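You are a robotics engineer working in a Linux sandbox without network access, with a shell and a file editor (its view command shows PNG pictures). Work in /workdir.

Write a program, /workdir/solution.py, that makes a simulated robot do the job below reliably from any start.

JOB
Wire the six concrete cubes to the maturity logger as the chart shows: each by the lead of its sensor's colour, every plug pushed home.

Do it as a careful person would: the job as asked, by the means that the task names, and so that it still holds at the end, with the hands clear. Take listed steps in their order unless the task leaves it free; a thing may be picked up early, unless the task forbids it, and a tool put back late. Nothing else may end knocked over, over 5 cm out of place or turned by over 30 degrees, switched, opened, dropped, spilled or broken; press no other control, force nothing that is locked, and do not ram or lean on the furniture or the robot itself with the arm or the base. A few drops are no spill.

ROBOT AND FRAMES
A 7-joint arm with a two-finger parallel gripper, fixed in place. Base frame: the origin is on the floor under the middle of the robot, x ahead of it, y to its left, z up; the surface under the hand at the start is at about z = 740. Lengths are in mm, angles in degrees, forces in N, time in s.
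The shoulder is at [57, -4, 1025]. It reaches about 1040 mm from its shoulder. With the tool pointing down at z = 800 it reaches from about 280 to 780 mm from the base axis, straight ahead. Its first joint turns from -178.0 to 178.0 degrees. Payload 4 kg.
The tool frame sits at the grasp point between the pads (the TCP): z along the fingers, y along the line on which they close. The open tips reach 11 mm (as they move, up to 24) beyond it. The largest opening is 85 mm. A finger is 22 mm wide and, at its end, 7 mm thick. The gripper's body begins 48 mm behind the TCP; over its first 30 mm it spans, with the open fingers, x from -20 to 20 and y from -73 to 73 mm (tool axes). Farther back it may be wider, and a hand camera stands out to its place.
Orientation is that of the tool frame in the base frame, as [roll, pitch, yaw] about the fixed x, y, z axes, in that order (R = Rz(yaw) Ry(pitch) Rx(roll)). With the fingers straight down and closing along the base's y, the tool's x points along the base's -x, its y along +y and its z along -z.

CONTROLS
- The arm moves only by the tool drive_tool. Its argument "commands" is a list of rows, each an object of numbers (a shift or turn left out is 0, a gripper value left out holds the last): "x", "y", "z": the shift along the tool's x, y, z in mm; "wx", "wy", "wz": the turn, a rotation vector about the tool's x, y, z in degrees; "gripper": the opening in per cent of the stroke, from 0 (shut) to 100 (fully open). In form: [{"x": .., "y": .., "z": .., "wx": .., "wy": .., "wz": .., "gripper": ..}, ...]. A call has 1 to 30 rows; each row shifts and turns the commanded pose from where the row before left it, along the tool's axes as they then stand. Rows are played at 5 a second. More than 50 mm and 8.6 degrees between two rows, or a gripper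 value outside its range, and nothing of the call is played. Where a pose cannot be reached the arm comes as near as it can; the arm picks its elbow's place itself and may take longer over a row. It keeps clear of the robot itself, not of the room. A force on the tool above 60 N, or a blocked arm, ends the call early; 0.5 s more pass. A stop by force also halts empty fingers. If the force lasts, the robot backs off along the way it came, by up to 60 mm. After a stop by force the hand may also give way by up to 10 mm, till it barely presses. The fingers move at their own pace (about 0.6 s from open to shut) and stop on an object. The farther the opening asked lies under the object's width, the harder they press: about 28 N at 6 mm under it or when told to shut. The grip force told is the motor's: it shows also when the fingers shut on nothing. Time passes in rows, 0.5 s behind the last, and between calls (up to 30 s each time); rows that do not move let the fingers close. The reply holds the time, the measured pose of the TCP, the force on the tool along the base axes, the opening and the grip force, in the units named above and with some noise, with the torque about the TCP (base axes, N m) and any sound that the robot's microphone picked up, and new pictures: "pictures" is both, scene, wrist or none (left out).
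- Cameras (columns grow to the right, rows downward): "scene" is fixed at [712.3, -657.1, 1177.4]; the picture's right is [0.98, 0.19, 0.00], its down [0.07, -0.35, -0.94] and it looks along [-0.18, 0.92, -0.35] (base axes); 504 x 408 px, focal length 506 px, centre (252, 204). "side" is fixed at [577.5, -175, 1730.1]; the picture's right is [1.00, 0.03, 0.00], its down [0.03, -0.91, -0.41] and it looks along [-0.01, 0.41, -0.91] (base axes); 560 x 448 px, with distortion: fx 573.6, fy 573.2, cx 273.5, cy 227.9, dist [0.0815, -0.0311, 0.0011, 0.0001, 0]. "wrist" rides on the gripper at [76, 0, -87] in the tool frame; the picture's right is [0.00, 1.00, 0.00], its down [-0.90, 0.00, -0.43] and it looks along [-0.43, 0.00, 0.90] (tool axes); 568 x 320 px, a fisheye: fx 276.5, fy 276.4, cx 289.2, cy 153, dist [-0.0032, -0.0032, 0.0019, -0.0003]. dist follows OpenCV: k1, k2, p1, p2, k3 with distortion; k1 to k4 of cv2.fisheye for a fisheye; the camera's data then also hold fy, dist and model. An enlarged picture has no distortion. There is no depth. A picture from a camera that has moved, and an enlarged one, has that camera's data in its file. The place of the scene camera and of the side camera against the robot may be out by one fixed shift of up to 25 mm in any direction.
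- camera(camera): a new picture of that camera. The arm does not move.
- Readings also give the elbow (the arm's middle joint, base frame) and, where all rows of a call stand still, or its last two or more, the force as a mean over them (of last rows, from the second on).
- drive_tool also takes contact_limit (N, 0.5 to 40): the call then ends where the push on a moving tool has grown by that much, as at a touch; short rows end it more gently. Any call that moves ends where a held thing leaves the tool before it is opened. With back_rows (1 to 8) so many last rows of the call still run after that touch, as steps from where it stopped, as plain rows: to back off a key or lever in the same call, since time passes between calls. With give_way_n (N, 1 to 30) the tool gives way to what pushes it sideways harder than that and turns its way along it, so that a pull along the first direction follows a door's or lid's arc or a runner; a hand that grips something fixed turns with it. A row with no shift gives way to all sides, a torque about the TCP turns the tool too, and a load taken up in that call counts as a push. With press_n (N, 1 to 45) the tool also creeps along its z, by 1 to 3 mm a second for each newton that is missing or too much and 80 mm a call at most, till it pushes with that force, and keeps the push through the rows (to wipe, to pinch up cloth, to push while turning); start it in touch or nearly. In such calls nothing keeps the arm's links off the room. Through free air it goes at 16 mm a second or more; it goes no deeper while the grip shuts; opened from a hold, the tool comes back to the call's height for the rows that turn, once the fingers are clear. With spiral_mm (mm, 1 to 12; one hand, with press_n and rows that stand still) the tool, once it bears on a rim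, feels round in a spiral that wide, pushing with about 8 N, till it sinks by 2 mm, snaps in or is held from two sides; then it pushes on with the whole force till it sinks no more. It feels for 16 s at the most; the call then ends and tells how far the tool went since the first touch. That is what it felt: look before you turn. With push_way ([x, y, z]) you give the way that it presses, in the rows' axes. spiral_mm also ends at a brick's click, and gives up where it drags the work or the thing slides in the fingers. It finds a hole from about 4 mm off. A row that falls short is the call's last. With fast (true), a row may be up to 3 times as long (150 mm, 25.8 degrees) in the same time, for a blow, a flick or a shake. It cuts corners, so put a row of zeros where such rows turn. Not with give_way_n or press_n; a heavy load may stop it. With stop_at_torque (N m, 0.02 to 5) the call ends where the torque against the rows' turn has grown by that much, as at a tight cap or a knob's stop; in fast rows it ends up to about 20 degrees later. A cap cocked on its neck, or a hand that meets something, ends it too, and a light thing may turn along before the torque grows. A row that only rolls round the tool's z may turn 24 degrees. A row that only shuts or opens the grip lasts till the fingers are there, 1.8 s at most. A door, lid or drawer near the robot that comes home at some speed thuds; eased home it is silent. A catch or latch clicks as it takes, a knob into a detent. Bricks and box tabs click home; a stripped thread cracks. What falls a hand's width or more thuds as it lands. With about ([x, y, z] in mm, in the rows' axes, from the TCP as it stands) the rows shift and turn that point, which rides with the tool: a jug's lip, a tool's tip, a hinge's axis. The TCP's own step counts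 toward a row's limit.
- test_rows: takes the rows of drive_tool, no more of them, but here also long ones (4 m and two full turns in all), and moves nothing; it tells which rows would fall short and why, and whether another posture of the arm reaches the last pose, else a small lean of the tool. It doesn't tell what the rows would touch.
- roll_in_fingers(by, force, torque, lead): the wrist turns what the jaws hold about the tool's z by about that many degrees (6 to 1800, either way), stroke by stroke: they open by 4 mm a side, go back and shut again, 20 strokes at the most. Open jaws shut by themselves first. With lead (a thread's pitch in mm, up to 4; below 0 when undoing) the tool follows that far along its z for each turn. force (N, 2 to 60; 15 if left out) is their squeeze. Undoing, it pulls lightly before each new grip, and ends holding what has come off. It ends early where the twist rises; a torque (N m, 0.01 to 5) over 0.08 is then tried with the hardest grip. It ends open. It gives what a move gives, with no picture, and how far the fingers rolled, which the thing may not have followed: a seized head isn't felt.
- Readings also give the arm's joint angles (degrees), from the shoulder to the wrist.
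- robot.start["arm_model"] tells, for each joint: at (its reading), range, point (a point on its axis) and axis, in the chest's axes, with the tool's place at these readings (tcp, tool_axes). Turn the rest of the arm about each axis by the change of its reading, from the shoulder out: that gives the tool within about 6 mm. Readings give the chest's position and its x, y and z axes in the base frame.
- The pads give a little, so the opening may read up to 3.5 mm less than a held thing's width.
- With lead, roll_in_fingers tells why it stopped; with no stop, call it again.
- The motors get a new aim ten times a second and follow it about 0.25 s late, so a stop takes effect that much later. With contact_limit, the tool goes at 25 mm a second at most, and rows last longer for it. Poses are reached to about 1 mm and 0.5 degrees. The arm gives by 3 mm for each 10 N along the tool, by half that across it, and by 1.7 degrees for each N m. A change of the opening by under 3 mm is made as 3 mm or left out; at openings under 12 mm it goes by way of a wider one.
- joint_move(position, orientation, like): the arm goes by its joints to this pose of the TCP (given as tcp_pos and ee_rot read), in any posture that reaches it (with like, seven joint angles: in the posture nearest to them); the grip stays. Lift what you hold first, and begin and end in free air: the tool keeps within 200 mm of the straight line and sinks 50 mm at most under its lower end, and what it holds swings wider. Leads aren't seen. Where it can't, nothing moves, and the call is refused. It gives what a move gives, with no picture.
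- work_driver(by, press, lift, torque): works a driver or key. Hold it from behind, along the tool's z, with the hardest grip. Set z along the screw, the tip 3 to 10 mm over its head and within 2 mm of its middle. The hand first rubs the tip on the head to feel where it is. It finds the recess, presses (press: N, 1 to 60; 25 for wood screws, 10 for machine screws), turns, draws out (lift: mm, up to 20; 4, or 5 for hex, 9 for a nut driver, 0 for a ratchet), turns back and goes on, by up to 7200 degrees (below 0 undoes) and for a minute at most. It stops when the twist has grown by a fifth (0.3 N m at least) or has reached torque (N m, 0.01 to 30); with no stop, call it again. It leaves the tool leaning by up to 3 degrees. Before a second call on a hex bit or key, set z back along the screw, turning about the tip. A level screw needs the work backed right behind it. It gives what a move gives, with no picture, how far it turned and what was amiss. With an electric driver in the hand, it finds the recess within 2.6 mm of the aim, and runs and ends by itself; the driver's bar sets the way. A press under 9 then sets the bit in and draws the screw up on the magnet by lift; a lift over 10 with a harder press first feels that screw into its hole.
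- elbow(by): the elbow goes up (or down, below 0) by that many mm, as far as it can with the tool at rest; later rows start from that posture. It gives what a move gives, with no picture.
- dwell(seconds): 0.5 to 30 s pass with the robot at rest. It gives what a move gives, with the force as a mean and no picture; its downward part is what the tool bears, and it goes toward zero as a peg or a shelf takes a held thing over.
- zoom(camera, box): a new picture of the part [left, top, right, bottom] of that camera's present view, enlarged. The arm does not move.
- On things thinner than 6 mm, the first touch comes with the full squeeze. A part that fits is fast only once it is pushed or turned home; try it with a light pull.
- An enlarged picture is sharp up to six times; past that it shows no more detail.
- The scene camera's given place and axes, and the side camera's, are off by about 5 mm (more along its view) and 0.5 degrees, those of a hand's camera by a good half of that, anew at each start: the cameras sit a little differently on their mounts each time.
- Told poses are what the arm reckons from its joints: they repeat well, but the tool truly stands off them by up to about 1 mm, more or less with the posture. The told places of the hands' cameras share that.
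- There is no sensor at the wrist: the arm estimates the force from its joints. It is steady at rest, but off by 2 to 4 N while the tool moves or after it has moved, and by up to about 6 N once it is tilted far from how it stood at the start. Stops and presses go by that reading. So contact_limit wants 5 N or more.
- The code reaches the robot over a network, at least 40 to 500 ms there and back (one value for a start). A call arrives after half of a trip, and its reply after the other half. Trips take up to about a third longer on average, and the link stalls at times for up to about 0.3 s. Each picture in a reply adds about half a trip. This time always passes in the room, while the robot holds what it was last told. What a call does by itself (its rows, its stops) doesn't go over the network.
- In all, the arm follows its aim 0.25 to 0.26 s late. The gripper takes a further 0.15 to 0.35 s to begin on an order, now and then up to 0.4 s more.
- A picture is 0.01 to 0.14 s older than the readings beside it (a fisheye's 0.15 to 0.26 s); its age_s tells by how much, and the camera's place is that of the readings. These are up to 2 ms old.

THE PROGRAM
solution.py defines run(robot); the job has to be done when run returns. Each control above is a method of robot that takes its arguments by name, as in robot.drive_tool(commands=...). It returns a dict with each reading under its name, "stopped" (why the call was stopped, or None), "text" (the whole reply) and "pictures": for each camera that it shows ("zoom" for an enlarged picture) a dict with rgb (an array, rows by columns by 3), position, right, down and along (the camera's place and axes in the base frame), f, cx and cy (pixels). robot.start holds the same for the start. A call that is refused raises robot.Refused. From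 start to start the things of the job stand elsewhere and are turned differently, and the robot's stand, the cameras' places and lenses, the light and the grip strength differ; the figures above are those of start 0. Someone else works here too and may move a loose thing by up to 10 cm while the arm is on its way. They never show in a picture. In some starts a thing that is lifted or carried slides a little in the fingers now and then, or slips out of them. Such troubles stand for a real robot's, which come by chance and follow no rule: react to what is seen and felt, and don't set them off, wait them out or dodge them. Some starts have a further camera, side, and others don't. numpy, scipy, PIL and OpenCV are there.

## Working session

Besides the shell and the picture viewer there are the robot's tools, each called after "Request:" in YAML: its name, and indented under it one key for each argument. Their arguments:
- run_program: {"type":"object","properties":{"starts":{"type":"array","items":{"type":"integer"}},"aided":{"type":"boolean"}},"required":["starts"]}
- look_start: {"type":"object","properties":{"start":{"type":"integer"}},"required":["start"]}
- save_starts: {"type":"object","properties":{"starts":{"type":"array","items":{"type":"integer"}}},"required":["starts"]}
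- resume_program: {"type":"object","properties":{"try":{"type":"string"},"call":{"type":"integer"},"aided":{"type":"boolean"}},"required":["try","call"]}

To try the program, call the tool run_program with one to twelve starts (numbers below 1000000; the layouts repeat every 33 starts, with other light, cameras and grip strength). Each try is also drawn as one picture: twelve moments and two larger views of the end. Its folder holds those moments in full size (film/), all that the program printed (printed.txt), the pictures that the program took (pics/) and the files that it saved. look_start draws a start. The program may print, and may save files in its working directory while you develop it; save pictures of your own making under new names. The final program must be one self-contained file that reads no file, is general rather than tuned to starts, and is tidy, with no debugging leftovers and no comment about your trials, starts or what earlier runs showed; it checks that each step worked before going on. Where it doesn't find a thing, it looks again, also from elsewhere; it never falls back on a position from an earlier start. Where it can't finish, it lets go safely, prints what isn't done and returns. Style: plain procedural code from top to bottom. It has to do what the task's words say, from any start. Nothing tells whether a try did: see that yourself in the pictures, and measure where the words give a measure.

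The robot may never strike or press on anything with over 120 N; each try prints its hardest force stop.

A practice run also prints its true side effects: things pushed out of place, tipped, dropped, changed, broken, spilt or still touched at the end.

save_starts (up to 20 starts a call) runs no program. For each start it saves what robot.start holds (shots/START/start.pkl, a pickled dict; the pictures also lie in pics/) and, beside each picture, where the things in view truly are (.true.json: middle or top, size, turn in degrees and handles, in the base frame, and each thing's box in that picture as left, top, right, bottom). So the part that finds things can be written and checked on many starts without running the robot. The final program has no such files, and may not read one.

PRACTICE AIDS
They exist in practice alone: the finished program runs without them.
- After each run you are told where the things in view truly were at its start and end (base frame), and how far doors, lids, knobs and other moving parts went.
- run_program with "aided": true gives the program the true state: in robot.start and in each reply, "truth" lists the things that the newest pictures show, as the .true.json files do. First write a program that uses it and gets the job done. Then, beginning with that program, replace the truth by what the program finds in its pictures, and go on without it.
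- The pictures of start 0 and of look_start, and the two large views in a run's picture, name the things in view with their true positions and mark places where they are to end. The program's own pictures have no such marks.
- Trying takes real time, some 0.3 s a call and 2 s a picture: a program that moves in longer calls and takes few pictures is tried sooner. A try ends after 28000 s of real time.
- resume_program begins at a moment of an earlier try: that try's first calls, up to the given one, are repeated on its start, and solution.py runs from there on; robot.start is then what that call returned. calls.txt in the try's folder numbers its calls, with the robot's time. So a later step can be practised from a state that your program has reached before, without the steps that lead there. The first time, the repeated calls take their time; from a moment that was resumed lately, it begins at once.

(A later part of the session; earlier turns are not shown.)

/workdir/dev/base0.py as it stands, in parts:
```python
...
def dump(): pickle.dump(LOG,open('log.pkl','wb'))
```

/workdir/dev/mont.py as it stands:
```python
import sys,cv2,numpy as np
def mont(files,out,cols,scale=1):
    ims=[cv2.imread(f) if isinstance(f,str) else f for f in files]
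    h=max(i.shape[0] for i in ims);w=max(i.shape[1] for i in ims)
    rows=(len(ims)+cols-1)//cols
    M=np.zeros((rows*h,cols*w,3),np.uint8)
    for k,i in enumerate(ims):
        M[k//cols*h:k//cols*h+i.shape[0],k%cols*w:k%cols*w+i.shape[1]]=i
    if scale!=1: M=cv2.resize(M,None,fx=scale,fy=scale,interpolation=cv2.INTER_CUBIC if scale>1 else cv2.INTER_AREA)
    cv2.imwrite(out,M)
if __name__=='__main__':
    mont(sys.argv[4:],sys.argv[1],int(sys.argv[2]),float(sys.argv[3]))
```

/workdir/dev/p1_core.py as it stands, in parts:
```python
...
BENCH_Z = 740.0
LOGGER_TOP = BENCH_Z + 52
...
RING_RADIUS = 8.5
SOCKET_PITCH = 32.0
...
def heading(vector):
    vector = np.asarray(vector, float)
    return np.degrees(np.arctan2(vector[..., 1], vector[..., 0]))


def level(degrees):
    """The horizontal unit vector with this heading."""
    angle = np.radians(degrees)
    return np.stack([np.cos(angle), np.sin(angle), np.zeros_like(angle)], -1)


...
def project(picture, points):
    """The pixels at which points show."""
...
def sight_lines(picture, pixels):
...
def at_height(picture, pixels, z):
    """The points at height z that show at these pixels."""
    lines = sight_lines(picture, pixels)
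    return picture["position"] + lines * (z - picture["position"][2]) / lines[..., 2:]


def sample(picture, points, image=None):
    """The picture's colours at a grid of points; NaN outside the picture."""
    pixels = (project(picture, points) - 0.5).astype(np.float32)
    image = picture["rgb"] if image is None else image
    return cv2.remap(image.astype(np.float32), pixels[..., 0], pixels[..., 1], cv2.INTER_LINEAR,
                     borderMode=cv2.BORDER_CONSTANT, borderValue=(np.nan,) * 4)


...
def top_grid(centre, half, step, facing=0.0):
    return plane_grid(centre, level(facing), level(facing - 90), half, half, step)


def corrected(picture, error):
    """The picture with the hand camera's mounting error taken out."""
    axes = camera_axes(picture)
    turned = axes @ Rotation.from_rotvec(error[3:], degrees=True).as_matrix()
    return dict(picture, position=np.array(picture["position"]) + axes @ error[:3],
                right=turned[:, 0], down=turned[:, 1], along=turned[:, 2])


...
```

Request:
run_program:
  starts: [0,2,6,7,11,1,13,19,18,4,15]

```text
start 0: the program ran to its end; ended at 100 s after 54 calls; force stops 0; side effects: none; picture: runs/007_start0/film.png
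truly, at the start (base frame, mm): green probe lead middle [534.0, 343.0, 742.0]; green probe plug middle [645.0, 212.0, 746.0], turned -145.0 degrees; green probe plug middle [675.0, 233.0, 746.0], turned 36.0 degrees; red probe lead middle [881.0, -22.0, 744.0]; red probe plug middle [808.0, 141.0, 746.0], turned -159.0 degrees; red probe plug middle [843.0, 148.0, 746.0], turned -158.0 degrees; white probe lead middle [430.0, 326.0, 742.0]; white probe plug middle [539.0, 185.0, 746.0], turned -126.0 degrees; white probe plug middle [560.0, 214.0, 746.0], turned 54.0 degrees; blue probe lead middle [835.0, -22.0, 743.0]; blue probe plug middle [672.0, 47.0, 746.0], turned -118.0 degrees; blue probe plug middle [690.0, 78.0, 746.0], turned -119.0 degrees; yellow probe lead middle [558.0, 504.0, 742.0]; yellow probe plug middle [597.0, 331.0, 746.0], turned 19.0 degrees; yellow probe plug middle [631.0, 342.0, 746.0], turned 19.0 degrees; purple probe lead middle [762.0, -6.0, 744.0]
truly, at the end (base frame, mm): green probe lead middle [534.0, 343.0, 742.0]; green probe plug middle [645.0, 212.0, 746.0], turned -145.0 degrees; green probe plug middle [675.0, 233.0, 746.0], turned 36.0 degrees; red probe lead middle [881.0, -22.0, 744.0]; red probe plug middle [808.0, 141.0, 746.0], turned -159.0 degrees; red probe plug middle [843.0, 148.0, 746.0], turned -158.0 degrees; white probe lead middle [430.0, 326.0, 742.0]; white probe plug middle [539.0, 185.0, 746.0], turned -126.0 degrees; white probe plug middle [560.0, 214.0, 746.0], turned 54.0 degrees; blue probe lead middle [835.0, -22.0, 743.0]; blue probe plug middle [672.0, 47.0, 746.0], turned -118.0 degrees; blue probe plug middle [690.0, 78.0, 746.0], turned -119.0 degrees; yellow probe lead middle [558.0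, 504.0, 742.0]; yellow probe plug middle [597.0, 331.0, 746.0], turned 19.0 degrees; yellow probe plug middle [631.0, 342.0, 746.0], turned 19.0 degrees; purple probe lead middle [762.0, -6.0, 744.0]
logger 0.9712775 [522.4055759   67.57408555 792.        ] 315.0 robot at [-279.11731357 -374.82292318 1024.8       ]

start 2: the program ran to its end; ended at 96 s after 54 calls; force stops 0; side effects: none; picture: runs/007_start2/film.png
truly, at the start (base frame, mm): green probe lead middle [565.0, 45.0, 742.0]; green probe plug middle [545.0, -137.0, 746.0], turned -176.0 degrees; green probe plug middle [574.0, -122.0, 746.0], turned -180.0 degrees; red probe lead middle [583.0, -412.0, 742.0]; red probe plug middle [645.0, -245.0, 746.0], turned -27.0 degrees; red probe plug middle [675.0, -262.0, 746.0], turned 145.0 degrees; white probe lead middle [501.0, -50.0, 742.0]; white probe plug middle [512.0, -226.0, 746.0], turned -171.0 degrees; white probe plug middle [547.0, -221.0, 746.0], turned 9.0 degrees; blue probe lead middle [452.0, -476.0, 742.0]; blue probe plug middle [454.0, -299.0, 746.0], turned 173.0 degrees; blue probe plug middle [489.0, -303.0, 746.0], turned 173.0 degrees; yellow probe lead middle [587.0, 27.0, 744.0]; yellow probe plug middle [622.0, -147.0, 746.0], turned -171.0 degrees; yellow probe plug middle [651.0, -136.0, 746.0], turned -160.0 degrees; purple probe lead middle [526.0, -526.0, 743.0]
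truly, at the end (base frame, mm): green probe lead middle [565.0, 45.0, 742.0]; green probe plug middle [545.0, -137.0, 746.0], turned -176.0 degrees; green probe plug middle [574.0, -122.0, 746.0], turned -180.0 degrees; red probe lead middle [583.0, -412.0, 742.0]; red probe plug middle [645.0, -245.0, 746.0], turned -27.0 degrees; red probe plug middle [675.0, -262.0, 746.0], turned 145.0 degrees; white probe lead middle [501.0, -50.0, 742.0]; white probe plug middle [512.0, -226.0, 746.0], turned -171.0 degrees; white probe plug middle [547.0, -221.0, 746.0], turned 9.0 degrees; blue probe lead middle [452.0, -476.0, 742.0]; blue probe plug middle [454.0, -299.0, 746.0], turned 173.0 degrees; blue probe plug middle [489.0, -303.0, 746.0], turned 173.0 degrees; yellow probe lead middle [587.0, 27.0, 744.0]; yellow probe plug middle [622.0, -147.0, 746.0], turned -171.0 degrees; yellow probe plug middle [651.0, -136.0, 746.0], turned -160.0 degrees; purple probe lead middle [526.0, -526.0, 743.0]
logger 0.8871267 [ 370.24719497 -220.84213606  792.        ] 270.0 robot at [-220.94213606 -310.24719497 1024.8       ]

start 6: the program ran to its end; ended at 112 s after 54 calls; force stops 0; side effects: none; picture: runs/007_start6/film.png
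truly, at the start (base frame, mm): green probe lead middle [375.0, 465.0, 743.0]; green probe plug middle [495.0, 335.0, 746.0], turned 53.0 degrees; green probe plug middle [516.0, 365.0, 746.0], turned 61.0 degrees; red probe lead middle [770.0, 155.0, 744.0]; red probe plug middle [608.0, 226.0, 746.0], turned 38.0 degrees; red probe plug middle [636.0, 248.0, 746.0], turned 38.0 degrees; white probe lead middle [405.0, 375.0, 742.0]; white probe plug middle [515.0, 257.0, 746.0], turned -158.0 degrees; white probe plug middle [548.0, 270.0, 746.0], turned 22.0 degrees; blue probe lead middle [763.0, -38.0, 742.0]; blue probe plug middle [634.0, 81.0, 746.0], turned -163.0 degrees; blue probe plug middle [667.0, 91.0, 746.0], turned 19.0 degrees; yellow probe lead middle [452.0, 418.0, 743.0]; yellow probe plug middle [584.0, 305.0, 746.0], turned -122.0 degrees; yellow probe plug middle [609.0, 332.0, 746.0], turned -124.0 degrees; purple probe lead middle [786.0, 51.0, 742.0]
truly, at the end (base frame, mm): green probe lead middle [375.0, 465.0, 743.0]; green probe plug middle [495.0, 335.0, 746.0], turned 53.0 degrees; green probe plug middle [516.0, 365.0, 746.0], turned 61.0 degrees; red probe lead middle [770.0, 155.0, 744.0]; red probe plug middle [608.0, 226.0, 746.0], turned 38.0 degrees; red probe plug middle [636.0, 248.0, 746.0], turned 38.0 degrees; white probe lead middle [405.0, 375.0, 742.0]; white probe plug middle [515.0, 257.0, 746.0], turned -158.0 degrees; white probe plug middle [548.0, 270.0, 746.0], turned 22.0 degrees; blue probe lead middle [763.0, -38.0, 742.0]; blue probe plug middle [634.0, 81.0, 746.0], turned -163.0 degrees; blue probe plug middle [667.0, 91.0, 746.0], turned 19.0 degrees; yellow probe lead middle [452.0, 418.0, 743.0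]; yellow probe plug middle [584.0, 305.0, 746.0], turned -122.0 degrees; yellow probe plug middle [609.0, 332.0, 746.0], turned -124.0 degrees; purple probe lead middle [786.0, 51.0, 742.0]
logger 0.9248929 [488.98165631 107.02409899 792.        ] 315.0 robot at [-227.58766136 -379.08401501 1024.9       ]

start 7: the program ran to its end; ended at 106 s after 54 calls; force stops 0; side effects: none; picture: runs/007_start7/film.png
truly, at the start (base frame, mm): green probe lead middle [487.0, -33.0, 742.0]; green probe plug middle [459.0, -209.0, 746.0], turned -169.0 degrees; green probe plug middle [494.0, -202.0, 746.0], turned 11.0 degrees; red probe lead middle [567.0, -442.0, 744.0]; red probe plug middle [580.0, -260.0, 746.0], turned -2.0 degrees; red probe plug middle [611.0, -280.0, 746.0], turned 0.0 degrees; white probe lead middle [437.0, 102.0, 742.0]; white probe plug middle [403.0, -73.0, 746.0], turned 178.0 degrees; white probe plug middle [442.0, -74.0, 746.0], turned -1.0 degrees; blue probe lead middle [427.0, -456.0, 742.0]; blue probe plug middle [424.0, -279.0, 746.0], turned 175.0 degrees; blue probe plug middle [459.0, -282.0, 746.0], turned 175.0 degrees; yellow probe lead middle [584.0, 32.0, 742.0]; yellow probe plug middle [556.0, -143.0, 746.0], turned -3.0 degrees; yellow probe plug middle [591.0, -145.0, 746.0], turned -4.0 degrees; purple probe lead middle [562.0, -448.0, 743.0]
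truly, at the end (base frame, mm): green probe lead middle [487.0, -33.0, 742.0]; green probe plug middle [459.0, -209.0, 746.0], turned -169.0 degrees; green probe plug middle [494.0, -202.0, 746.0], turned 11.0 degrees; red probe lead middle [567.0, -442.0, 744.0]; red probe plug middle [580.0, -260.0, 746.0], turned -2.0 degrees; red probe plug middle [611.0, -280.0, 746.0], turned 0.0 degrees; white probe lead middle [437.0, 102.0, 742.0]; white probe plug middle [403.0, -73.0, 746.0], turned 178.0 degrees; white probe plug middle [442.0, -74.0, 746.0], turned -1.0 degrees; blue probe lead middle [427.0, -456.0, 742.0]; blue probe plug middle [424.0, -279.0, 746.0], turned 175.0 degrees; blue probe plug middle [459.0, -282.0, 746.0], turned 175.0 degrees; yellow probe lead middle [584.0, 32.0, 742.0]; yellow probe plug middle [556.0, -143.0, 746.0], turned -3.0 degrees; yellow probe plug middle [591.0, -145.0, 746.0], turned -4.0 degrees; purple probe lead middle [562.0, -448.0, 743.0]
logger 0.85772294 [ 317.80120488 -223.06054142  792.        ] 270.0 robot at [-223.26054142 -257.60120488 1024.8       ]

start 11: the program ran to its end; ended at 101 s after 54 calls; force stops 0; side effects: none; picture: runs/007_start11/film.png
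truly, at the start (base frame, mm): green probe lead middle [517.0, 374.0, 744.0]; green probe plug middle [646.0, 282.0, 746.0], turned -148.0 degrees; green probe plug middle [676.0, 301.0, 746.0], turned 32.0 degrees; red probe lead middle [887.0, 49.0, 743.0]; red probe plug middle [772.0, 173.0, 746.0], turned -140.0 degrees; red probe plug middle [793.0, 208.0, 746.0], turned -145.0 degrees; white probe lead middle [512.0, 355.0, 742.0]; white probe plug middle [582.0, 192.0, 746.0], turned -151.0 degrees; white probe plug middle [613.0, 210.0, 746.0], turned 29.0 degrees; blue probe lead middle [746.0, 4.0, 742.0]; blue probe plug middle [603.0, 112.0, 746.0], turned -146.0 degrees; blue probe plug middle [632.0, 131.0, 746.0], turned -146.0 degrees; yellow probe lead middle [543.0, 517.0, 742.0]; yellow probe plug middle [598.0, 348.0, 746.0], turned 24.0 degrees; yellow probe plug middle [630.0, 362.0, 746.0], turned 24.0 degrees; purple probe lead middle [853.0, -3.0, 743.0]
truly, at the end (base frame, mm): green probe lead middle [517.0, 374.0, 744.0]; green probe plug middle [646.0, 282.0, 746.0], turned -148.0 degrees; green probe plug middle [676.0, 301.0, 746.0], turned 32.0 degrees; red probe lead middle [887.0, 49.0, 743.0]; red probe plug middle [772.0, 173.0, 746.0], turned -140.0 degrees; red probe plug middle [793.0, 208.0, 746.0], turned -145.0 degrees; white probe lead middle [512.0, 355.0, 742.0]; white probe plug middle [582.0, 192.0, 746.0], turned -151.0 degrees; white probe plug middle [613.0, 210.0, 746.0], turned 29.0 degrees; blue probe lead middle [746.0, 4.0, 742.0]; blue probe plug middle [603.0, 112.0, 746.0], turned -146.0 degrees; blue probe plug middle [632.0, 131.0, 746.0], turned -146.0 degrees; yellow probe lead middle [543.0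, 517.0, 742.0]; yellow probe plug middle [598.0, 348.0, 746.0], turned 24.0 degrees; yellow probe plug middle [630.0, 362.0, 746.0], turned 24.0 degrees; purple probe lead middle [853.0, -3.0, 743.0]
logger 0.9808092 [486.81713656 109.63277736 792.        ] 315.0 robot at [-224.35392195 -379.11523987 1024.8       ]

start 1: the program ran to its end; ended at 106 s after 54 calls; force stops 0; side effects: none; picture: runs/007_start1/film.png
truly, at the start (base frame, mm): green probe lead middle [536.0, 525.0, 742.0]; green probe plug middle [642.0, 388.0, 746.0], turned 40.0 degrees; green probe plug middle [672.0, 408.0, 746.0], turned 46.0 degrees; red probe lead middle [741.0, 288.0, 742.0]; red probe plug middle [573.0, 340.0, 746.0], turned 40.0 degrees; red probe plug middle [600.0, 363.0, 746.0], turned 40.0 degrees; white probe lead middle [464.0, 573.0, 745.0]; white probe plug middle [488.0, 392.0, 746.0], turned 15.0 degrees; white probe plug middle [519.0, 411.0, 746.0], turned 12.0 degrees; blue probe lead middle [803.0, 129.0, 743.0]; blue probe plug middle [636.0, 203.0, 746.0], turned 62.0 degrees; blue probe plug middle [666.0, 228.0, 747.0], turned -111.0 degrees; yellow probe lead middle [512.0, 655.0, 743.0]; yellow probe plug middle [602.0, 508.0, 746.0], turned 23.0 degrees; yellow probe plug middle [633.0, 522.0, 746.0], turned 40.0 degrees; purple probe lead middle [725.0, 142.0, 742.0]
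truly, at the end (base frame, mm): green probe lead middle [536.0, 525.0, 742.0]; green probe plug middle [642.0, 388.0, 746.0], turned 40.0 degrees; green probe plug middle [672.0, 408.0, 746.0], turned 46.0 degrees; red probe lead middle [741.0, 288.0, 742.0]; red probe plug middle [573.0, 340.0, 746.0], turned 40.0 degrees; red probe plug middle [600.0, 363.0, 746.0], turned 40.0 degrees; white probe lead middle [464.0, 573.0, 745.0]; white probe plug middle [488.0, 392.0, 746.0], turned 15.0 degrees; white probe plug middle [519.0, 411.0, 746.0], turned 12.0 degrees; blue probe lead middle [803.0, 129.0, 743.0]; blue probe plug middle [636.0, 203.0, 746.0], turned 62.0 degrees; blue probe plug middle [666.0, 228.0, 747.0], turned -111.0 degrees; yellow probe lead middle [512.0, 655.0, 743.0]; yellow probe plug middle [602.0, 508.0, 746.0], turned 23.0 degrees; yellow probe plug middle [633.0, 522.0, 746.0], turned 40.0 degrees; purple probe lead middle [725.0, 142.0, 742.0]
logger 0.9710781 [489.08534135 247.79923043 792.        ] 315.0 robot at [-127.97650633 -478.70038146 1024.8       ]

start 13: the program ran to its end; ended at 100 s after 54 calls; force stops 0; side effects: none; picture: runs/007_start13/film.png
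truly, at the start (base frame, mm): green probe lead middle [554.0, -39.0, 743.0]; green probe plug middle [526.0, -214.0, 746.0], turned 179.0 degrees; green probe plug middle [561.0, -215.0, 746.0], turned 179.0 degrees; red probe lead middle [532.0, -476.0, 744.0]; red probe plug middle [574.0, -301.0, 746.0], turned 165.0 degrees; red probe plug middle [603.0, -319.0, 746.0], turned 167.0 degrees; white probe lead middle [432.0, -57.0, 742.0]; white probe plug middle [452.0, -234.0, 746.0], turned -149.0 degrees; white probe plug middle [482.0, -216.0, 746.0], turned 31.0 degrees; blue probe lead middle [433.0, -518.0, 742.0]; blue probe plug middle [421.0, -342.0, 746.0], turned 178.0 degrees; blue probe plug middle [456.0, -343.0, 746.0], turned 178.0 degrees; yellow probe lead middle [564.0, 106.0, 743.0]; yellow probe plug middle [549.0, -65.0, 746.0], turned -13.0 degrees; yellow probe plug middle [580.0, -73.0, 746.0], turned -162.0 degrees; purple probe lead middle [498.0, -483.0, 742.0]
truly, at the end (base frame, mm): green probe lead middle [554.0, -39.0, 743.0]; green probe plug middle [526.0, -214.0, 746.0], turned 179.0 degrees; green probe plug middle [561.0, -215.0, 746.0], turned 179.0 degrees; red probe lead middle [532.0, -476.0, 744.0]; red probe plug middle [574.0, -301.0, 746.0], turned 165.0 degrees; red probe plug middle [603.0, -319.0, 746.0], turned 167.0 degrees; white probe lead middle [432.0, -57.0, 742.0]; white probe plug middle [452.0, -234.0, 746.0], turned -149.0 degrees; white probe plug middle [482.0, -216.0, 746.0], turned 31.0 degrees; blue probe lead middle [433.0, -518.0, 742.0]; blue probe plug middle [421.0, -342.0, 746.0], turned 178.0 degrees; blue probe plug middle [456.0, -343.0, 746.0], turned 178.0 degrees; yellow probe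 lead middle [564.0, 106.0, 743.0]; yellow probe plug middle [549.0, -65.0, 746.0], turned -13.0 degrees; yellow probe plug middle [580.0, -73.0, 746.0], turned -162.0 degrees; purple probe lead middle [498.0, -483.0, 742.0]
logger 0.8913488 [ 323.05237887 -225.17072527  792.        ] 270.0 robot at [-225.17072527 -263.15237887 1024.9       ]

start 19: the program ran to its end; ended at 102 s after 54 calls; force stops 0; side effects: none; picture: runs/007_start19/film.png
truly, at the start (base frame, mm): green probe lead middle [156.0, 555.0, 743.0]; green probe plug middle [330.0, 574.0, 746.0], turned -80.0 degrees; green probe plug middle [326.0, 608.0, 746.0], turned -76.0 degrees; red probe lead middle [481.0, 600.0, 742.0]; red probe plug middle [338.0, 496.0, 746.0], turned 122.0 degrees; red probe plug middle [320.0, 526.0, 746.0], turned -61.0 degrees; white probe lead middle [73.0, 542.0, 743.0]; white probe plug middle [231.0, 455.0, 746.0], turned -111.0 degrees; white probe plug middle [238.0, 493.0, 746.0], turned 71.0 degrees; blue probe lead middle [604.0, 537.0, 742.0]; blue probe plug middle [441.0, 462.0, 746.0], turned -66.0 degrees; blue probe plug middle [435.0, 497.0, 746.0], turned -70.0 degrees; yellow probe lead middle [56.0, 636.0, 742.0]; yellow probe plug middle [232.0, 619.0, 746.0], turned 90.0 degrees; yellow probe plug middle [232.0, 654.0, 746.0], turned 90.0 degrees; purple probe lead middle [615.0, 601.0, 743.0]
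truly, at the end (base frame, mm): green probe lead middle [156.0, 555.0, 743.0]; green probe plug middle [330.0, 574.0, 746.0], turned -80.0 degrees; green probe plug middle [326.0, 608.0, 746.0], turned -76.0 degrees; red probe lead middle [481.0, 600.0, 742.0]; red probe plug middle [338.0, 496.0, 746.0], turned 122.0 degrees; red probe plug middle [320.0, 526.0, 746.0], turned -61.0 degrees; white probe lead middle [73.0, 542.0, 743.0]; white probe plug middle [231.0, 455.0, 746.0], turned -111.0 degrees; white probe plug middle [238.0, 493.0, 746.0], turned 71.0 degrees; blue probe lead middle [604.0, 537.0, 742.0]; blue probe plug middle [441.0, 462.0, 746.0], turned -66.0 degrees; blue probe plug middle [435.0, 497.0, 746.0], turned -70.0 degrees; yellow probe lead middle [56.0, 636.0, 742.0]; yellow probe plug middle [232.0, 619.0, 746.0], turned 90.0 degrees; yellow probe plug middle [232.0, 654.0, 746.0], turned 90.0 degrees; purple probe lead middle [615.0, 601.0, 743.0]
logger 0.88044214 [321.20194807 370.42437873 792.        ] 0.0 robot at [-261.40194807 -370.32437873 1024.9       ]

start 18: the program ran to its end; ended at 104 s after 54 calls; force stops 0; side effects: none; picture: runs/007_start18/film.png
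truly, at the start (base frame, mm): green probe lead middle [505.0, 455.0, 743.0]; green probe plug middle [666.0, 361.0, 746.0], turned -116.0 degrees; green probe plug middle [660.0, 412.0, 746.0], turned 42.0 degrees; red probe lead middle [909.0, 157.0, 744.0]; red probe plug middle [806.0, 294.0, 746.0], turned 39.0 degrees; red probe plug middle [829.0, 320.0, 746.0], turned 26.0 degrees; white probe lead middle [488.0, 479.0, 744.0]; white probe plug middle [581.0, 332.0, 746.0], turned -131.0 degrees; white probe plug middle [612.0, 352.0, 746.0], turned 40.0 degrees; blue probe lead middle [809.0, 121.0, 742.0]; blue probe plug middle [656.0, 209.0, 746.0], turned -126.0 degrees; blue probe plug middle [677.0, 238.0, 746.0], turned -126.0 degrees; yellow probe lead middle [545.0, 647.0, 742.0]; yellow probe plug middle [610.0, 483.0, 746.0], turned 27.0 degrees; yellow probe plug middle [641.0, 498.0, 746.0], turned 27.0 degrees; purple probe lead middle [894.0, 125.0, 743.0]
truly, at the end (base frame, mm): green probe lead middle [505.0, 455.0, 743.0]; green probe plug middle [666.0, 361.0, 746.0], turned -116.0 degrees; green probe plug middle [660.0, 412.0, 746.0], turned 42.0 degrees; red probe lead middle [909.0, 157.0, 744.0]; red probe plug middle [806.0, 294.0, 746.0], turned 39.0 degrees; red probe plug middle [829.0, 320.0, 746.0], turned 26.0 degrees; white probe lead middle [488.0, 479.0, 744.0]; white probe plug middle [581.0, 332.0, 746.0], turned -131.0 degrees; white probe plug middle [612.0, 352.0, 746.0], turned 40.0 degrees; blue probe lead middle [809.0, 121.0, 742.0]; blue probe plug middle [656.0, 209.0, 746.0], turned -126.0 degrees; blue probe plug middle [677.0, 238.0, 746.0], turned -126.0 degrees; yellow probe lead middle [545.0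, 647.0, 742.0]; yellow probe plug middle [610.0, 483.0, 746.0], turned 27.0 degrees; yellow probe plug middle [641.0, 498.0, 746.0], turned 27.0 degrees; purple probe lead middle [894.0, 125.0, 743.0]
logger 0.9841141 [522.73561714 215.21733288 792.        ] 315.0 robot at [-175.02185727 -479.38512829 1024.9       ]

start 4: the program ran to its end; ended at 118 s after 54 calls; force stops 0; side effects: none; picture: runs/007_start4/film.png
truly, at the start (base frame, mm): green probe lead middle [520.0, -24.0, 743.0]; green probe plug middle [492.0, -212.0, 746.0], turned -3.0 degrees; green probe plug middle [525.0, -183.0, 746.0], turned -6.0 degrees; red probe lead middle [604.0, -563.0, 742.0]; red probe plug middle [583.0, -386.0, 746.0], turned -20.0 degrees; red probe plug middle [616.0, -398.0, 746.0], turned -20.0 degrees; white probe lead middle [559.0, -104.0, 744.0]; white probe plug middle [533.0, -262.0, 746.0], turned -3.0 degrees; white probe plug middle [567.0, -294.0, 746.0], turned -1.0 degrees; blue probe lead middle [449.0, -571.0, 742.0]; blue probe plug middle [461.0, -395.0, 746.0], turned 170.0 degrees; blue probe plug middle [495.0, -400.0, 746.0], turned 170.0 degrees; yellow probe lead middle [587.0, -49.0, 745.0]; yellow probe plug middle [620.0, -216.0, 746.0], turned -156.0 degrees; yellow probe plug middle [663.0, -214.0, 746.0], turned -155.0 degrees; purple probe lead middle [521.0, -681.0, 742.0]
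truly, at the end (base frame, mm): green probe lead middle [520.0, -24.0, 743.0]; green probe plug middle [492.0, -212.0, 746.0], turned -3.0 degrees; green probe plug middle [525.0, -183.0, 746.0], turned -6.0 degrees; red probe lead middle [604.0, -563.0, 742.0]; red probe plug middle [583.0, -386.0, 746.0], turned -20.0 degrees; red probe plug middle [616.0, -398.0, 746.0], turned -20.0 degrees; white probe lead middle [559.0, -104.0, 744.0]; white probe plug middle [533.0, -262.0, 746.0], turned -3.0 degrees; white probe plug middle [567.0, -294.0, 746.0], turned -1.0 degrees; blue probe lead middle [449.0, -571.0, 742.0]; blue probe plug middle [461.0, -395.0, 746.0], turned 170.0 degrees; blue probe plug middle [495.0, -400.0, 746.0], turned 170.0 degrees; yellow probe lead middle [587.0, -49.0, 745.0]; yellow probe plug middle [620.0, -216.0, 746.0], turned -156.0 degrees; yellow probe plug middle [663.0, -214.0, 746.0], turned -155.0 degrees; purple probe lead middle [521.0, -681.0, 742.0]
logger 0.9382829 [ 370.32095653 -367.91834866  792.        ] 270.0 robot at [-367.91834866 -310.42095653 1024.7       ]

start 15: the program ran to its end; ended at 98 s after 54 calls; force stops 0; side effects: none; picture: runs/007_start15/film.png
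truly, at the start (base frame, mm): green probe lead middle [534.0, -203.0, 742.0]; green probe plug middle [487.0, -372.0, 746.0], turned -158.0 degrees; green probe plug middle [520.0, -359.0, 746.0], turned 22.0 degrees; red probe lead middle [670.0, -583.0, 742.0]; red probe plug middle [616.0, -415.0, 746.0], turned 12.0 degrees; red probe plug middle [650.0, -408.0, 746.0], turned 12.0 degrees; white probe lead middle [483.0, -111.0, 742.0]; white probe plug middle [464.0, -286.0, 746.0], turned 179.0 degrees; white probe plug middle [499.0, -286.0, 746.0], turned 0.0 degrees; blue probe lead middle [474.0, -681.0, 742.0]; blue probe plug middle [462.0, -504.0, 746.0], turned 158.0 degrees; blue probe plug middle [495.0, -517.0, 746.0], turned 158.0 degrees; yellow probe lead middle [640.0, -74.0, 742.0]; yellow probe plug middle [623.0, -250.0, 746.0], turned 0.0 degrees; yellow probe plug middle [658.0, -250.0, 746.0], turned 0.0 degrees; purple probe lead middle [587.0, -596.0, 742.0]
truly, at the end (base frame, mm): green probe lead middle [534.0, -203.0, 742.0]; green probe plug middle [487.0, -372.0, 746.0], turned -158.0 degrees; green probe plug middle [520.0, -359.0, 746.0], turned 22.0 degrees; red probe lead middle [670.0, -583.0, 742.0]; red probe plug middle [616.0, -415.0, 746.0], turned 12.0 degrees; red probe plug middle [650.0, -408.0, 746.0], turned 12.0 degrees; white probe lead middle [483.0, -111.0, 742.0]; white probe plug middle [464.0, -286.0, 746.0], turned 179.0 degrees; white probe plug middle [499.0, -286.0, 746.0], turned 0.0 degrees; blue probe lead middle [474.0, -681.0, 742.0]; blue probe plug middle [462.0, -504.0, 746.0], turned 158.0 degrees; blue probe plug middle [495.0, -517.0, 746.0], turned 158.0 degrees; yellow probe lead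 middle [640.0, -74.0, 742.0]; yellow probe plug middle [623.0, -250.0, 746.0], turned 0.0 degrees; yellow probe plug middle [658.0, -250.0, 746.0], turned 0.0 degrees; purple probe lead middle [587.0, -596.0, 742.0]
logger 0.9178693 [ 372.43365563 -367.90111843  792.        ] 270.0 robot at [-368.00111843 -312.43365563 1024.9       ]
```

```bash
cd /workdir; cat runs/*_start18/log.txt
```

```text
mv True [ 496.  185. 1042.   20.   15.    0.] 0.7 7.9 [[24. 13.  0. 94.  1. 58. -3.]] [23.4, 12.9, 0.0, 94.3, 0.9, 57.8, -3.3]
mv True [476. 196. 918.  22.  15.   0.] 0.9 11.6 [[ 26.  19.   0. 111.   2.  35.  -5.]] [25.1, 19.5, -0.9, 111.0, 2.2, 34.7, -5.3]
mv True [512. 265. 908. -78.  15.   0.] 0.9 19.9 [[  38.   40.    0.   76.   14.   71. -121.]] [39.2, 40.4, 1.8, 75.7, 13.1, 71.2, -120.4]
mv True [550. 172. 908. 122.  15.   0.] 0.4 34.2 [[ 11.  39.   0.  79. -15.  69. 118.]] [9.6, 39.1, -2.4, 78.4, -13.4, 68.7, 116.4]
mv True [523. 218. 919.  82. -10.   0.] 0.7 40.2 [[30. 38.  0. 77.  8. 71. 49.]] [29.8, 37.7, 0.1, 77.3, 8.1, 71.1, 49.6]
mv True [525. 213. 919. -38. -10.   0.] 0.6 47.8 [[ 20.  37.   0.  78.  -9.  70. -54.]] [19.8, 37.4, 0.7, 78.0, -9.4, 70.5, -53.4]
mv True [ 275.  391. 1070.  405.   15.    0.] 0.6 52.3 [[ 65.   9.   0.  94.   6.  63. -22.]] [64.6, 8.7, -0.1, 94.4, 5.7, 62.8, -21.7]
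mv True [ 699.  -33. 1070.  405.   15.    0.] 1.0 58.5 [[ -9.  41.  -0.  44. -12.  86.  54.]] [-9.2, 41.0, -0.4, 44.3, -12.0, 85.9, 53.6]
mv True [209. 476. 970.  66.  15.   0.] 1.0 64.6 [[74. 20.  0. 99.  3. 46. -9.]] [71.9, 20.0, -2.4, 98.8, 3.9, 46.2, -10.3]
mv True [288. 393. 970.  54.  15.   0.] 1.1 67.7 [[ 61.  15.   0. 107.   3.  44.  -9.]] [59.7, 14.5, -1.7, 106.8, 3.4, 43.7, -9.3]
mv True [364. 316. 970.  41.  15.   0.] 0.9 70.9 [[ 47.  13.   0. 109.   2.  43.  -8.]] [45.7, 12.7, -1.5, 109.2, 2.6, 43.3, -7.6]
mv True [607.  88. 970.   8.  15.   0.] 1.1 74.9 [[ 9. 27.  0. 88.  0. 50. -1.]] [9.1, 26.4, 0.1, 88.4, 0.2, 49.9, -1.1]
mv True [691.   9. 970.   1.  15.   0.] 0.6 78.1 [[ 1. 37.  0. 71.  0. 58. -0.]] [0.9, 36.5, 0.4, 70.8, -0.3, 57.5, 0.3]
mv True [780. -73. 970.  -5.  15.   0.] 1.1 81.8 [[-6. 51. -0. 42. -0. 72.  1.]] [-5.4, 51.5, 2.1, 41.6, -2.1, 72.0, 1.7]
mv True [ 598.  312. 1022.   28.   15.    0.] 0.7 86.2 [[30. 33.  0. 67.  1. 65. -3.]] [30.1, 33.5, -0.6, 66.5, 1.4, 65.1, -3.5]
mv True [495. 342. 902.  35.  15.   0.] 1.1 90.0 [[39. 31.  0. 95.  2. 39. -5.]] [38.3, 31.2, -0.8, 94.5, 2.8, 39.4, -6.4]
mv True [630. 213. 902.  19.  15.   0.] 0.8 93.3 [[21. 38.  0. 83.  1. 45. -3.]] [20.5, 37.6, -0.3, 82.3, 1.1, 45.2, -2.5]
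mv True [ 602.  294. 1020.  405.   70.    0.] 0.7 103.9 [[  15.   27.    0.  123. -139.   46.  160.]] [16.8, 27.2, 2.9, 123.4, -138.0, 47.0, 158.3]
```

```bash
cd /workdir; cat > dev/p2_see.py <<'E'


# ---------------------------------------------------------------- seeing the logger

def orange_places(pictures):
    """Places where the pictures show the logger's orange, the largest patch first."""
    found = []
    for picture in pictures:
        hsv = cv2.cvtColor(cv2.GaussianBlur(picture["rgb"], (3, 3), 0), cv2.COLOR_RGB2HSV)
        mask = cv2.morphologyEx(cv2.inRange(hsv, (8, 150, 60), (20, 255, 255)), cv2.MORPH_OPEN, np.ones((3, 3)))
        count, _, stats, middles = cv2.connectedComponentsWithStats(mask)
        for i in range(1, count):
            if sight_lines(picture, middles[i])[2] < -0.1:
                place = at_height(picture, middles[i], (BENCH_Z + LOGGER_TOP) / 2)
                area = stats[i, cv2.CC_STAT_AREA] * (np.linalg.norm(place - picture["position"]) / picture["f"]) ** 2
                if 250 < np.hypot(*place[:2]) < 850:
                    found.append((area, place))
    return [place for _, place in sorted(found, key=lambda item: -item[0])]


def socket_row(picture, near):
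    """The best match for six white rings in a row: its score, middle and heading."""
    grid = top_grid(np.array([*near[:2], LOGGER_TOP]), 260, 1.0)
    grey = np.nan_to_num(sample(picture, grid).mean(2))
    radius = np.hypot(*np.mgrid[-13:14, -13:14])
    ring = cv2.GaussianBlur(((radius > 2.5) & (radius < RING_RADIUS)).astype(np.float32), (0, 0), 0.8)
    match = np.pad(cv2.matchTemplate(grey, ring, cv2.TM_CCOEFF_NORMED), 13)
    match = cv2.dilate(np.clip(match, 0, 1), np.ones((3, 3)))
    best = (0.0, near, 0.0)
    for angle in np.arange(0, 180, 1.5):
        steps = np.round((np.arange(6)[:, None] - 2.5) * SOCKET_PITCH * level(-angle)[[1, 0]]).astype(int)
        score = np.mean([np.roll(match, step, (0, 1)) for step in steps], 0)
        if score.max() > best[0]:
            best = (score.max(), grid.reshape(-1, 3)[score.argmax()], angle)
    return best


def fit_circle(picture, near, radius, leeway):
    """A level circular edge of about this radius: its middle, its radius and the share of it seen."""
    spokes = level(np.arange(0, 360, 5.0))
    step = 0.15
    centre = np.array(near, float)
    for band in (leeway, leeway / 2, 1.2):
        radii = radius + np.arange(-band, band + step, step)
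        colours = sample(picture, centre + spokes[:, None] * radii[None, :, None])
        colours = cv2.GaussianBlur(colours, (9, 1), 1.5)
        edges = np.nan_to_num(np.linalg.norm(np.gradient(colours, axis=1), axis=2))
        clear = edges.max(1) > max(1.0, 0.2 * np.percentile(edges.max(1), 80))
        if clear.sum() < 20:
            return centre, radius, 0.0
        points = spokes[clear, :2] * radii[edges.argmax(1)][clear, None]
        fit = least_squares(lambda c: np.linalg.norm(points - c[:2], axis=1) - c[2], [0, 0, radius],
                            loss="cauchy", f_scale=0.25)
        centre[:2] += fit.x[:2]
    return centre, fit.x[2], np.sum(np.abs(fit.fun) < 0.4) / len(spokes)


def fit_camera_error(sightings, sockets):
    """The hand camera's mounting error and the sockets' places, from sightings at several poses."""
    def misfit(unknown):
        places = unknown[6:].reshape(-1, 3)
        errors = [unknown[:3] / 15, unknown[3:6] / 1.5]
        for picture, numbers, pixels in sightings:
            scale = np.linalg.norm(places[numbers[0]] - picture["position"]) / picture["f"]
            errors.append((project(corrected(picture, unknown[:6]), places[numbers]) - pixels).ravel() * scale)
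        return np.concatenate(errors + [(places[:, 2] - LOGGER_TOP) / 2])

    fit = least_squares(misfit, np.r_[np.zeros(6), sockets.ravel()], loss="soft_l1", f_scale=0.5)
    return fit.x[:6], fit.x[6:].reshape(-1, 3), fit.fun
E
cat > dev/t3.py <<'E'
import glob,pickle,sys
exec(open('dev/p1_core.py').read());exec(open('dev/p2_see.py').read())
np.set_printoptions(suppress=True,linewidth=200)
cal={}
for f in sorted(glob.glob('runs/007_*/data.pkl')):
    D=pickle.load(open(f,'rb'));centre,angle=D['frame']
    socks=centre+(np.arange(6)[:,None]-2.5)*SOCKET_PITCH*level(angle)
    S=[];rad=[]
    for i in range(5):
        p=D['log%d'%i];sc,c,a=socket_row(p,centre)
        c0=c+(np.arange(6)[:,None]-2.5)*SOCKET_PITCH*level(angle)
        fits=[fit_circle(p,s,RING_RADIUS,4) for s in c0]
        ok=[k for k in range(6) if fits[k][2]>0.6];rad+=[fits[k][1] for k in ok]
        S.append((p,ok,project(p,np.array([fits[k][0] for k in ok]))))
    e,P,res=fit_camera_error(S,socks)
    cal[f]=(e,P)
    print(f[9:-9],[len(s[1]) for s in S],e.round(2),'z',P[:,2].mean().round(2),'pitch',(np.linalg.norm(P[5]-P[0])/5).round(2),'r',np.mean(rad).round(2),'rms',res[6:-6].std().round(2),P.mean(0).round(1),heading(P[5]-P[0]).round(2))
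pickle.dump(cal,open('dev/cal.pkl','wb'))
from mont import mont
ims=[]
for s in (11,2,7,6):
    D=pickle.load(open(f'runs/007_start{s}/data.pkl','rb'))
    ims+=[D[k]['rgb'][...,::-1] for k in ('plugs0','plugs1','row0','row1','cube2','chart')]
mont(ims,'dev/a.png',6,0.55)
E
PYTHONPATH=dev python3 dev/t3.py
```

```text
Traceback (most recent call last):
  File "/workdir/dev/t3.py", line 2, in <module>
    exec(open('dev/p1_core.py').read());exec(open('dev/p2_see.py').read())
    ~~~~^^^^^^^^^^^^^^^^^^^^^^^^^^^^^^^
  File "<string>", line 2, in <module>
ModuleNotFoundError: No module named 'cv2'
```

View /workdir/dev/a.png

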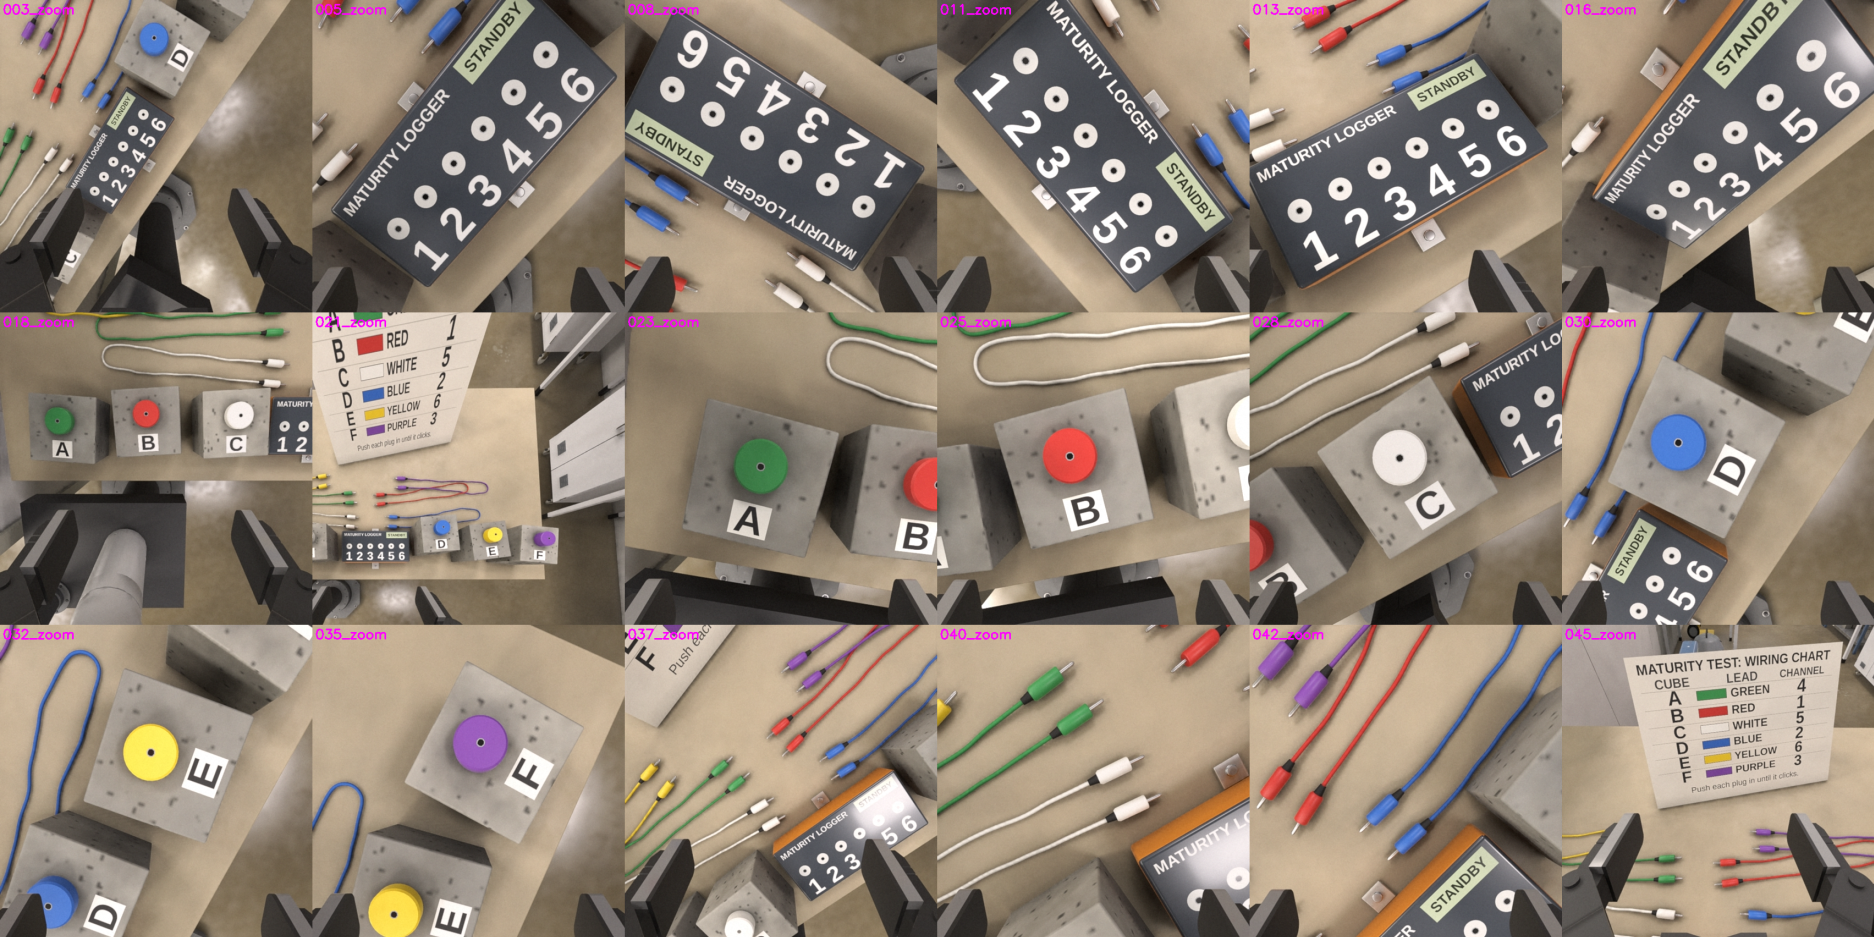

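```bash
cd /workdir; python3 dev/t3.py
```

```text
start0 [6, 6, 6, 4, 6] [-3.86  2.59  0.2   0.41  0.28 -0.15] z 790.78 pitch 32.87 r 8.61 rms 0.17 [522.1  70.5 790.8] -45.15
start1 [6, 6, 6, 6, 6] [ 0.46  0.43  1.89  0.02 -0.06 -0.04] z 791.34 pitch 32.89 r 8.72 rms 0.12 [487.6 248.3 791.3] -45.01
start11 [6, 6, 6, 3, 6] [ 1.29  1.16 -1.14  0.23  0.37  0.01] z 791.66 pitch 32.87 r 8.67 rms 0.13 [488.2 106.3 791.7] -44.6
start13 [6, 6, 6, 6, 6] [-0.67  1.9   1.51 -0.46 -0.12  0.11] z 790.48 pitch 33.67 r 8.89 rms 0.31 [ 321.  -220.5  790.5] -90.18
start15 [6, 6, 6, 6, 6] [ 2.67 -0.43  0.73 -0.14 -0.15  0.21] z 791.41 pitch 33.05 r 8.68 rms 0.11 [ 370.6 -369.5  791.4] -90.29
start18 [6, 6, 6, 6, 6] [ 3.15  1.01 -0.2   0.23 -0.12  0.09] z 791.16 pitch 32.04 r 8.43 rms 0.12 [523.9 212.8 791.2] -44.88
start19 [6, 6, 6, 6, 6] [-0.53 -0.26  1.35  0.01 -0.13 -0.05] z 791.68 pitch 33.43 r 8.86 rms 0.14 [320.6 370.2 791.7] -0.04
start2 [6, 6, 6, 4, 6] [ 0.19  2.02  0.52  0.24 -0.39  0.08] z 791.3 pitch 33.38 r 8.82 rms 0.18 [ 371.3 -219.2  791.3] -90.08
start4 [6, 6, 6, 6, 6] [ 1.17 -1.13 -1.97 -0.06 -0.06  0.28] z 791.41 pitch 33.29 r 8.7 rms 0.17 [ 369.8 -370.   791.4] -90.61
start6 [6, 6, 6, 5, 6] [ 0.17  0.38  0.79 -0.11 -0.09  0.09] z 791.73 pitch 33.76 r 8.95 rms 0.11 [488.4 106.1 791.7] -45.29
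start7 [6, 6, 6, 4, 6] [-0.96  2.12 -1.42  0.36 -0.17 -0.14] z 791.6 pitch 32.72 r 8.62 rms 0.15 [ 320.2 -220.6  791.6] -90.05
```

```bash
cd /workdir; cat > dev/t4.py <<'E'
import glob,pickle,sys
exec(open('dev/p1_core.py').read());exec(open('dev/p2_see.py').read())
np.set_printoptions(suppress=True,linewidth=200)
for f in sorted(glob.glob('runs/007_*/data.pkl')):
    D=pickle.load(open(f,'rb'));centre,angle=D['frame']
    socks=centre+(np.arange(6)[:,None]-2.5)*SOCKET_PITCH*level(angle)
    S=[];rad=[]
    for k in ['log%d'%i for i in range(5)]+['over','plugs0']:
        p=D[k];sc,c,a=socket_row(p,centre)
        if sc<0.7 or np.linalg.norm(c-centre)>12: continue
        c0=c+(np.arange(6)[:,None]-2.5)*33*level(angle)
        fits=[fit_circle(p,s,RING_RADIUS,4) for s in c0]
        ok=[k for k in range(6) if fits[k][2]>0.6]
        if ok: S.append((p,ok,project(p,np.array([fits[k][0] for k in ok]))))
    out=[]
    for freef in (0,1):
        def mis(u):
            P=u[7:].reshape(-1,3);e=[u[:3]/15,u[3:6]/1.5,[u[6]*(1 if freef else 1e3)]]
            for p,n,px in S:
                q=corrected(p,u[:6]);q['f']=q['f']*(1+u[6])
                e.append((project(q,P[n])-px).ravel()*np.linalg.norm(P[0]-p['position'])/p['f'])
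            return np.concatenate(e)
        r=least_squares(mis,np.r_[np.zeros(7),socks.ravel()],loss='soft_l1',f_scale=0.5);P=r.x[7:].reshape(-1,3)
        out.append('%s f %.3f z %.1f pitch %.2f rms %.2f'%(r.x[:3].round(1),r.x[6],P[:,2].mean(),np.linalg.norm(P[5]-P[0])/5,r.fun[7:].std()))
    print(f[9:-9],len(S),' | '.join(out))
E
python3 dev/t4.py
```

```text
start0 6 [-3.1  1.6 -1. ] f -0.000 z 789.8 pitch 33.12 rms 0.10 | [-3.4  1.8 -0.8] f -0.005 z 789.9 pitch 33.22 rms 0.10
start1 7 [2.1 0.  1.7] f 0.000 z 790.8 pitch 32.99 rms 0.10 | [2.1 0.  1.6] f 0.000 z 790.8 pitch 32.99 rms 0.10
start11 5 [ 2.3  0.7 -1.5] f 0.000 z 791.1 pitch 32.99 rms 0.12 | [ 2.2  0.9 -1.5] f 0.005 z 791.0 pitch 32.86 rms 0.12
start13 5 [-0.7 -0.3  5.3] f 0.000 z 789.5 pitch 33.14 rms 0.23 | [-0.2 -0.7  5.2] f 0.008 z 789.4 pitch 32.92 rms 0.22
start15 7 [ 2.1 -1.1  0.8] f -0.000 z 790.9 pitch 33.07 rms 0.09 | [ 2.2 -0.9  1.6] f -0.005 z 791.0 pitch 33.09 rms 0.08
start18 6 [ 3.8  1.6 -6. ] f -0.000 z 790.5 pitch 32.96 rms 0.06 | [ 3.7  1.8 -6.1] f -0.003 z 790.5 pitch 33.05 rms 0.06
start19 5 [-0.5 -1.   4.1] f 0.000 z 791.3 pitch 33.05 rms 0.13 | [-0.  -1.8  3.9] f 0.009 z 791.2 pitch 32.82 rms 0.11
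start2 5 [-0.1  1.4  2.7] f 0.000 z 790.4 pitch 33.16 rms 0.13 | [0.  1.4 2.7] f 0.002 z 790.3 pitch 33.10 rms 0.13
start4 7 [-0.2 -2.   0. ] f -0.000 z 790.9 pitch 33.04 rms 0.14 | [-0.2 -2.   0.8] f -0.003 z 790.9 pitch 33.01 rms 0.14
start6 5 [-0.3 -0.7  5.6] f 0.000 z 791.3 pitch 33.08 rms 0.08 | [-0.  -1.1  5.6] f 0.006 z 791.2 pitch 32.90 rms 0.08
start7 6 [-1.1  2.2 -2.6] f 0.000 z 791.1 pitch 32.96 rms 0.12 | [-1.   1.9 -2.9] f 0.003 z 791.1 pitch 32.92 rms 0.12
```

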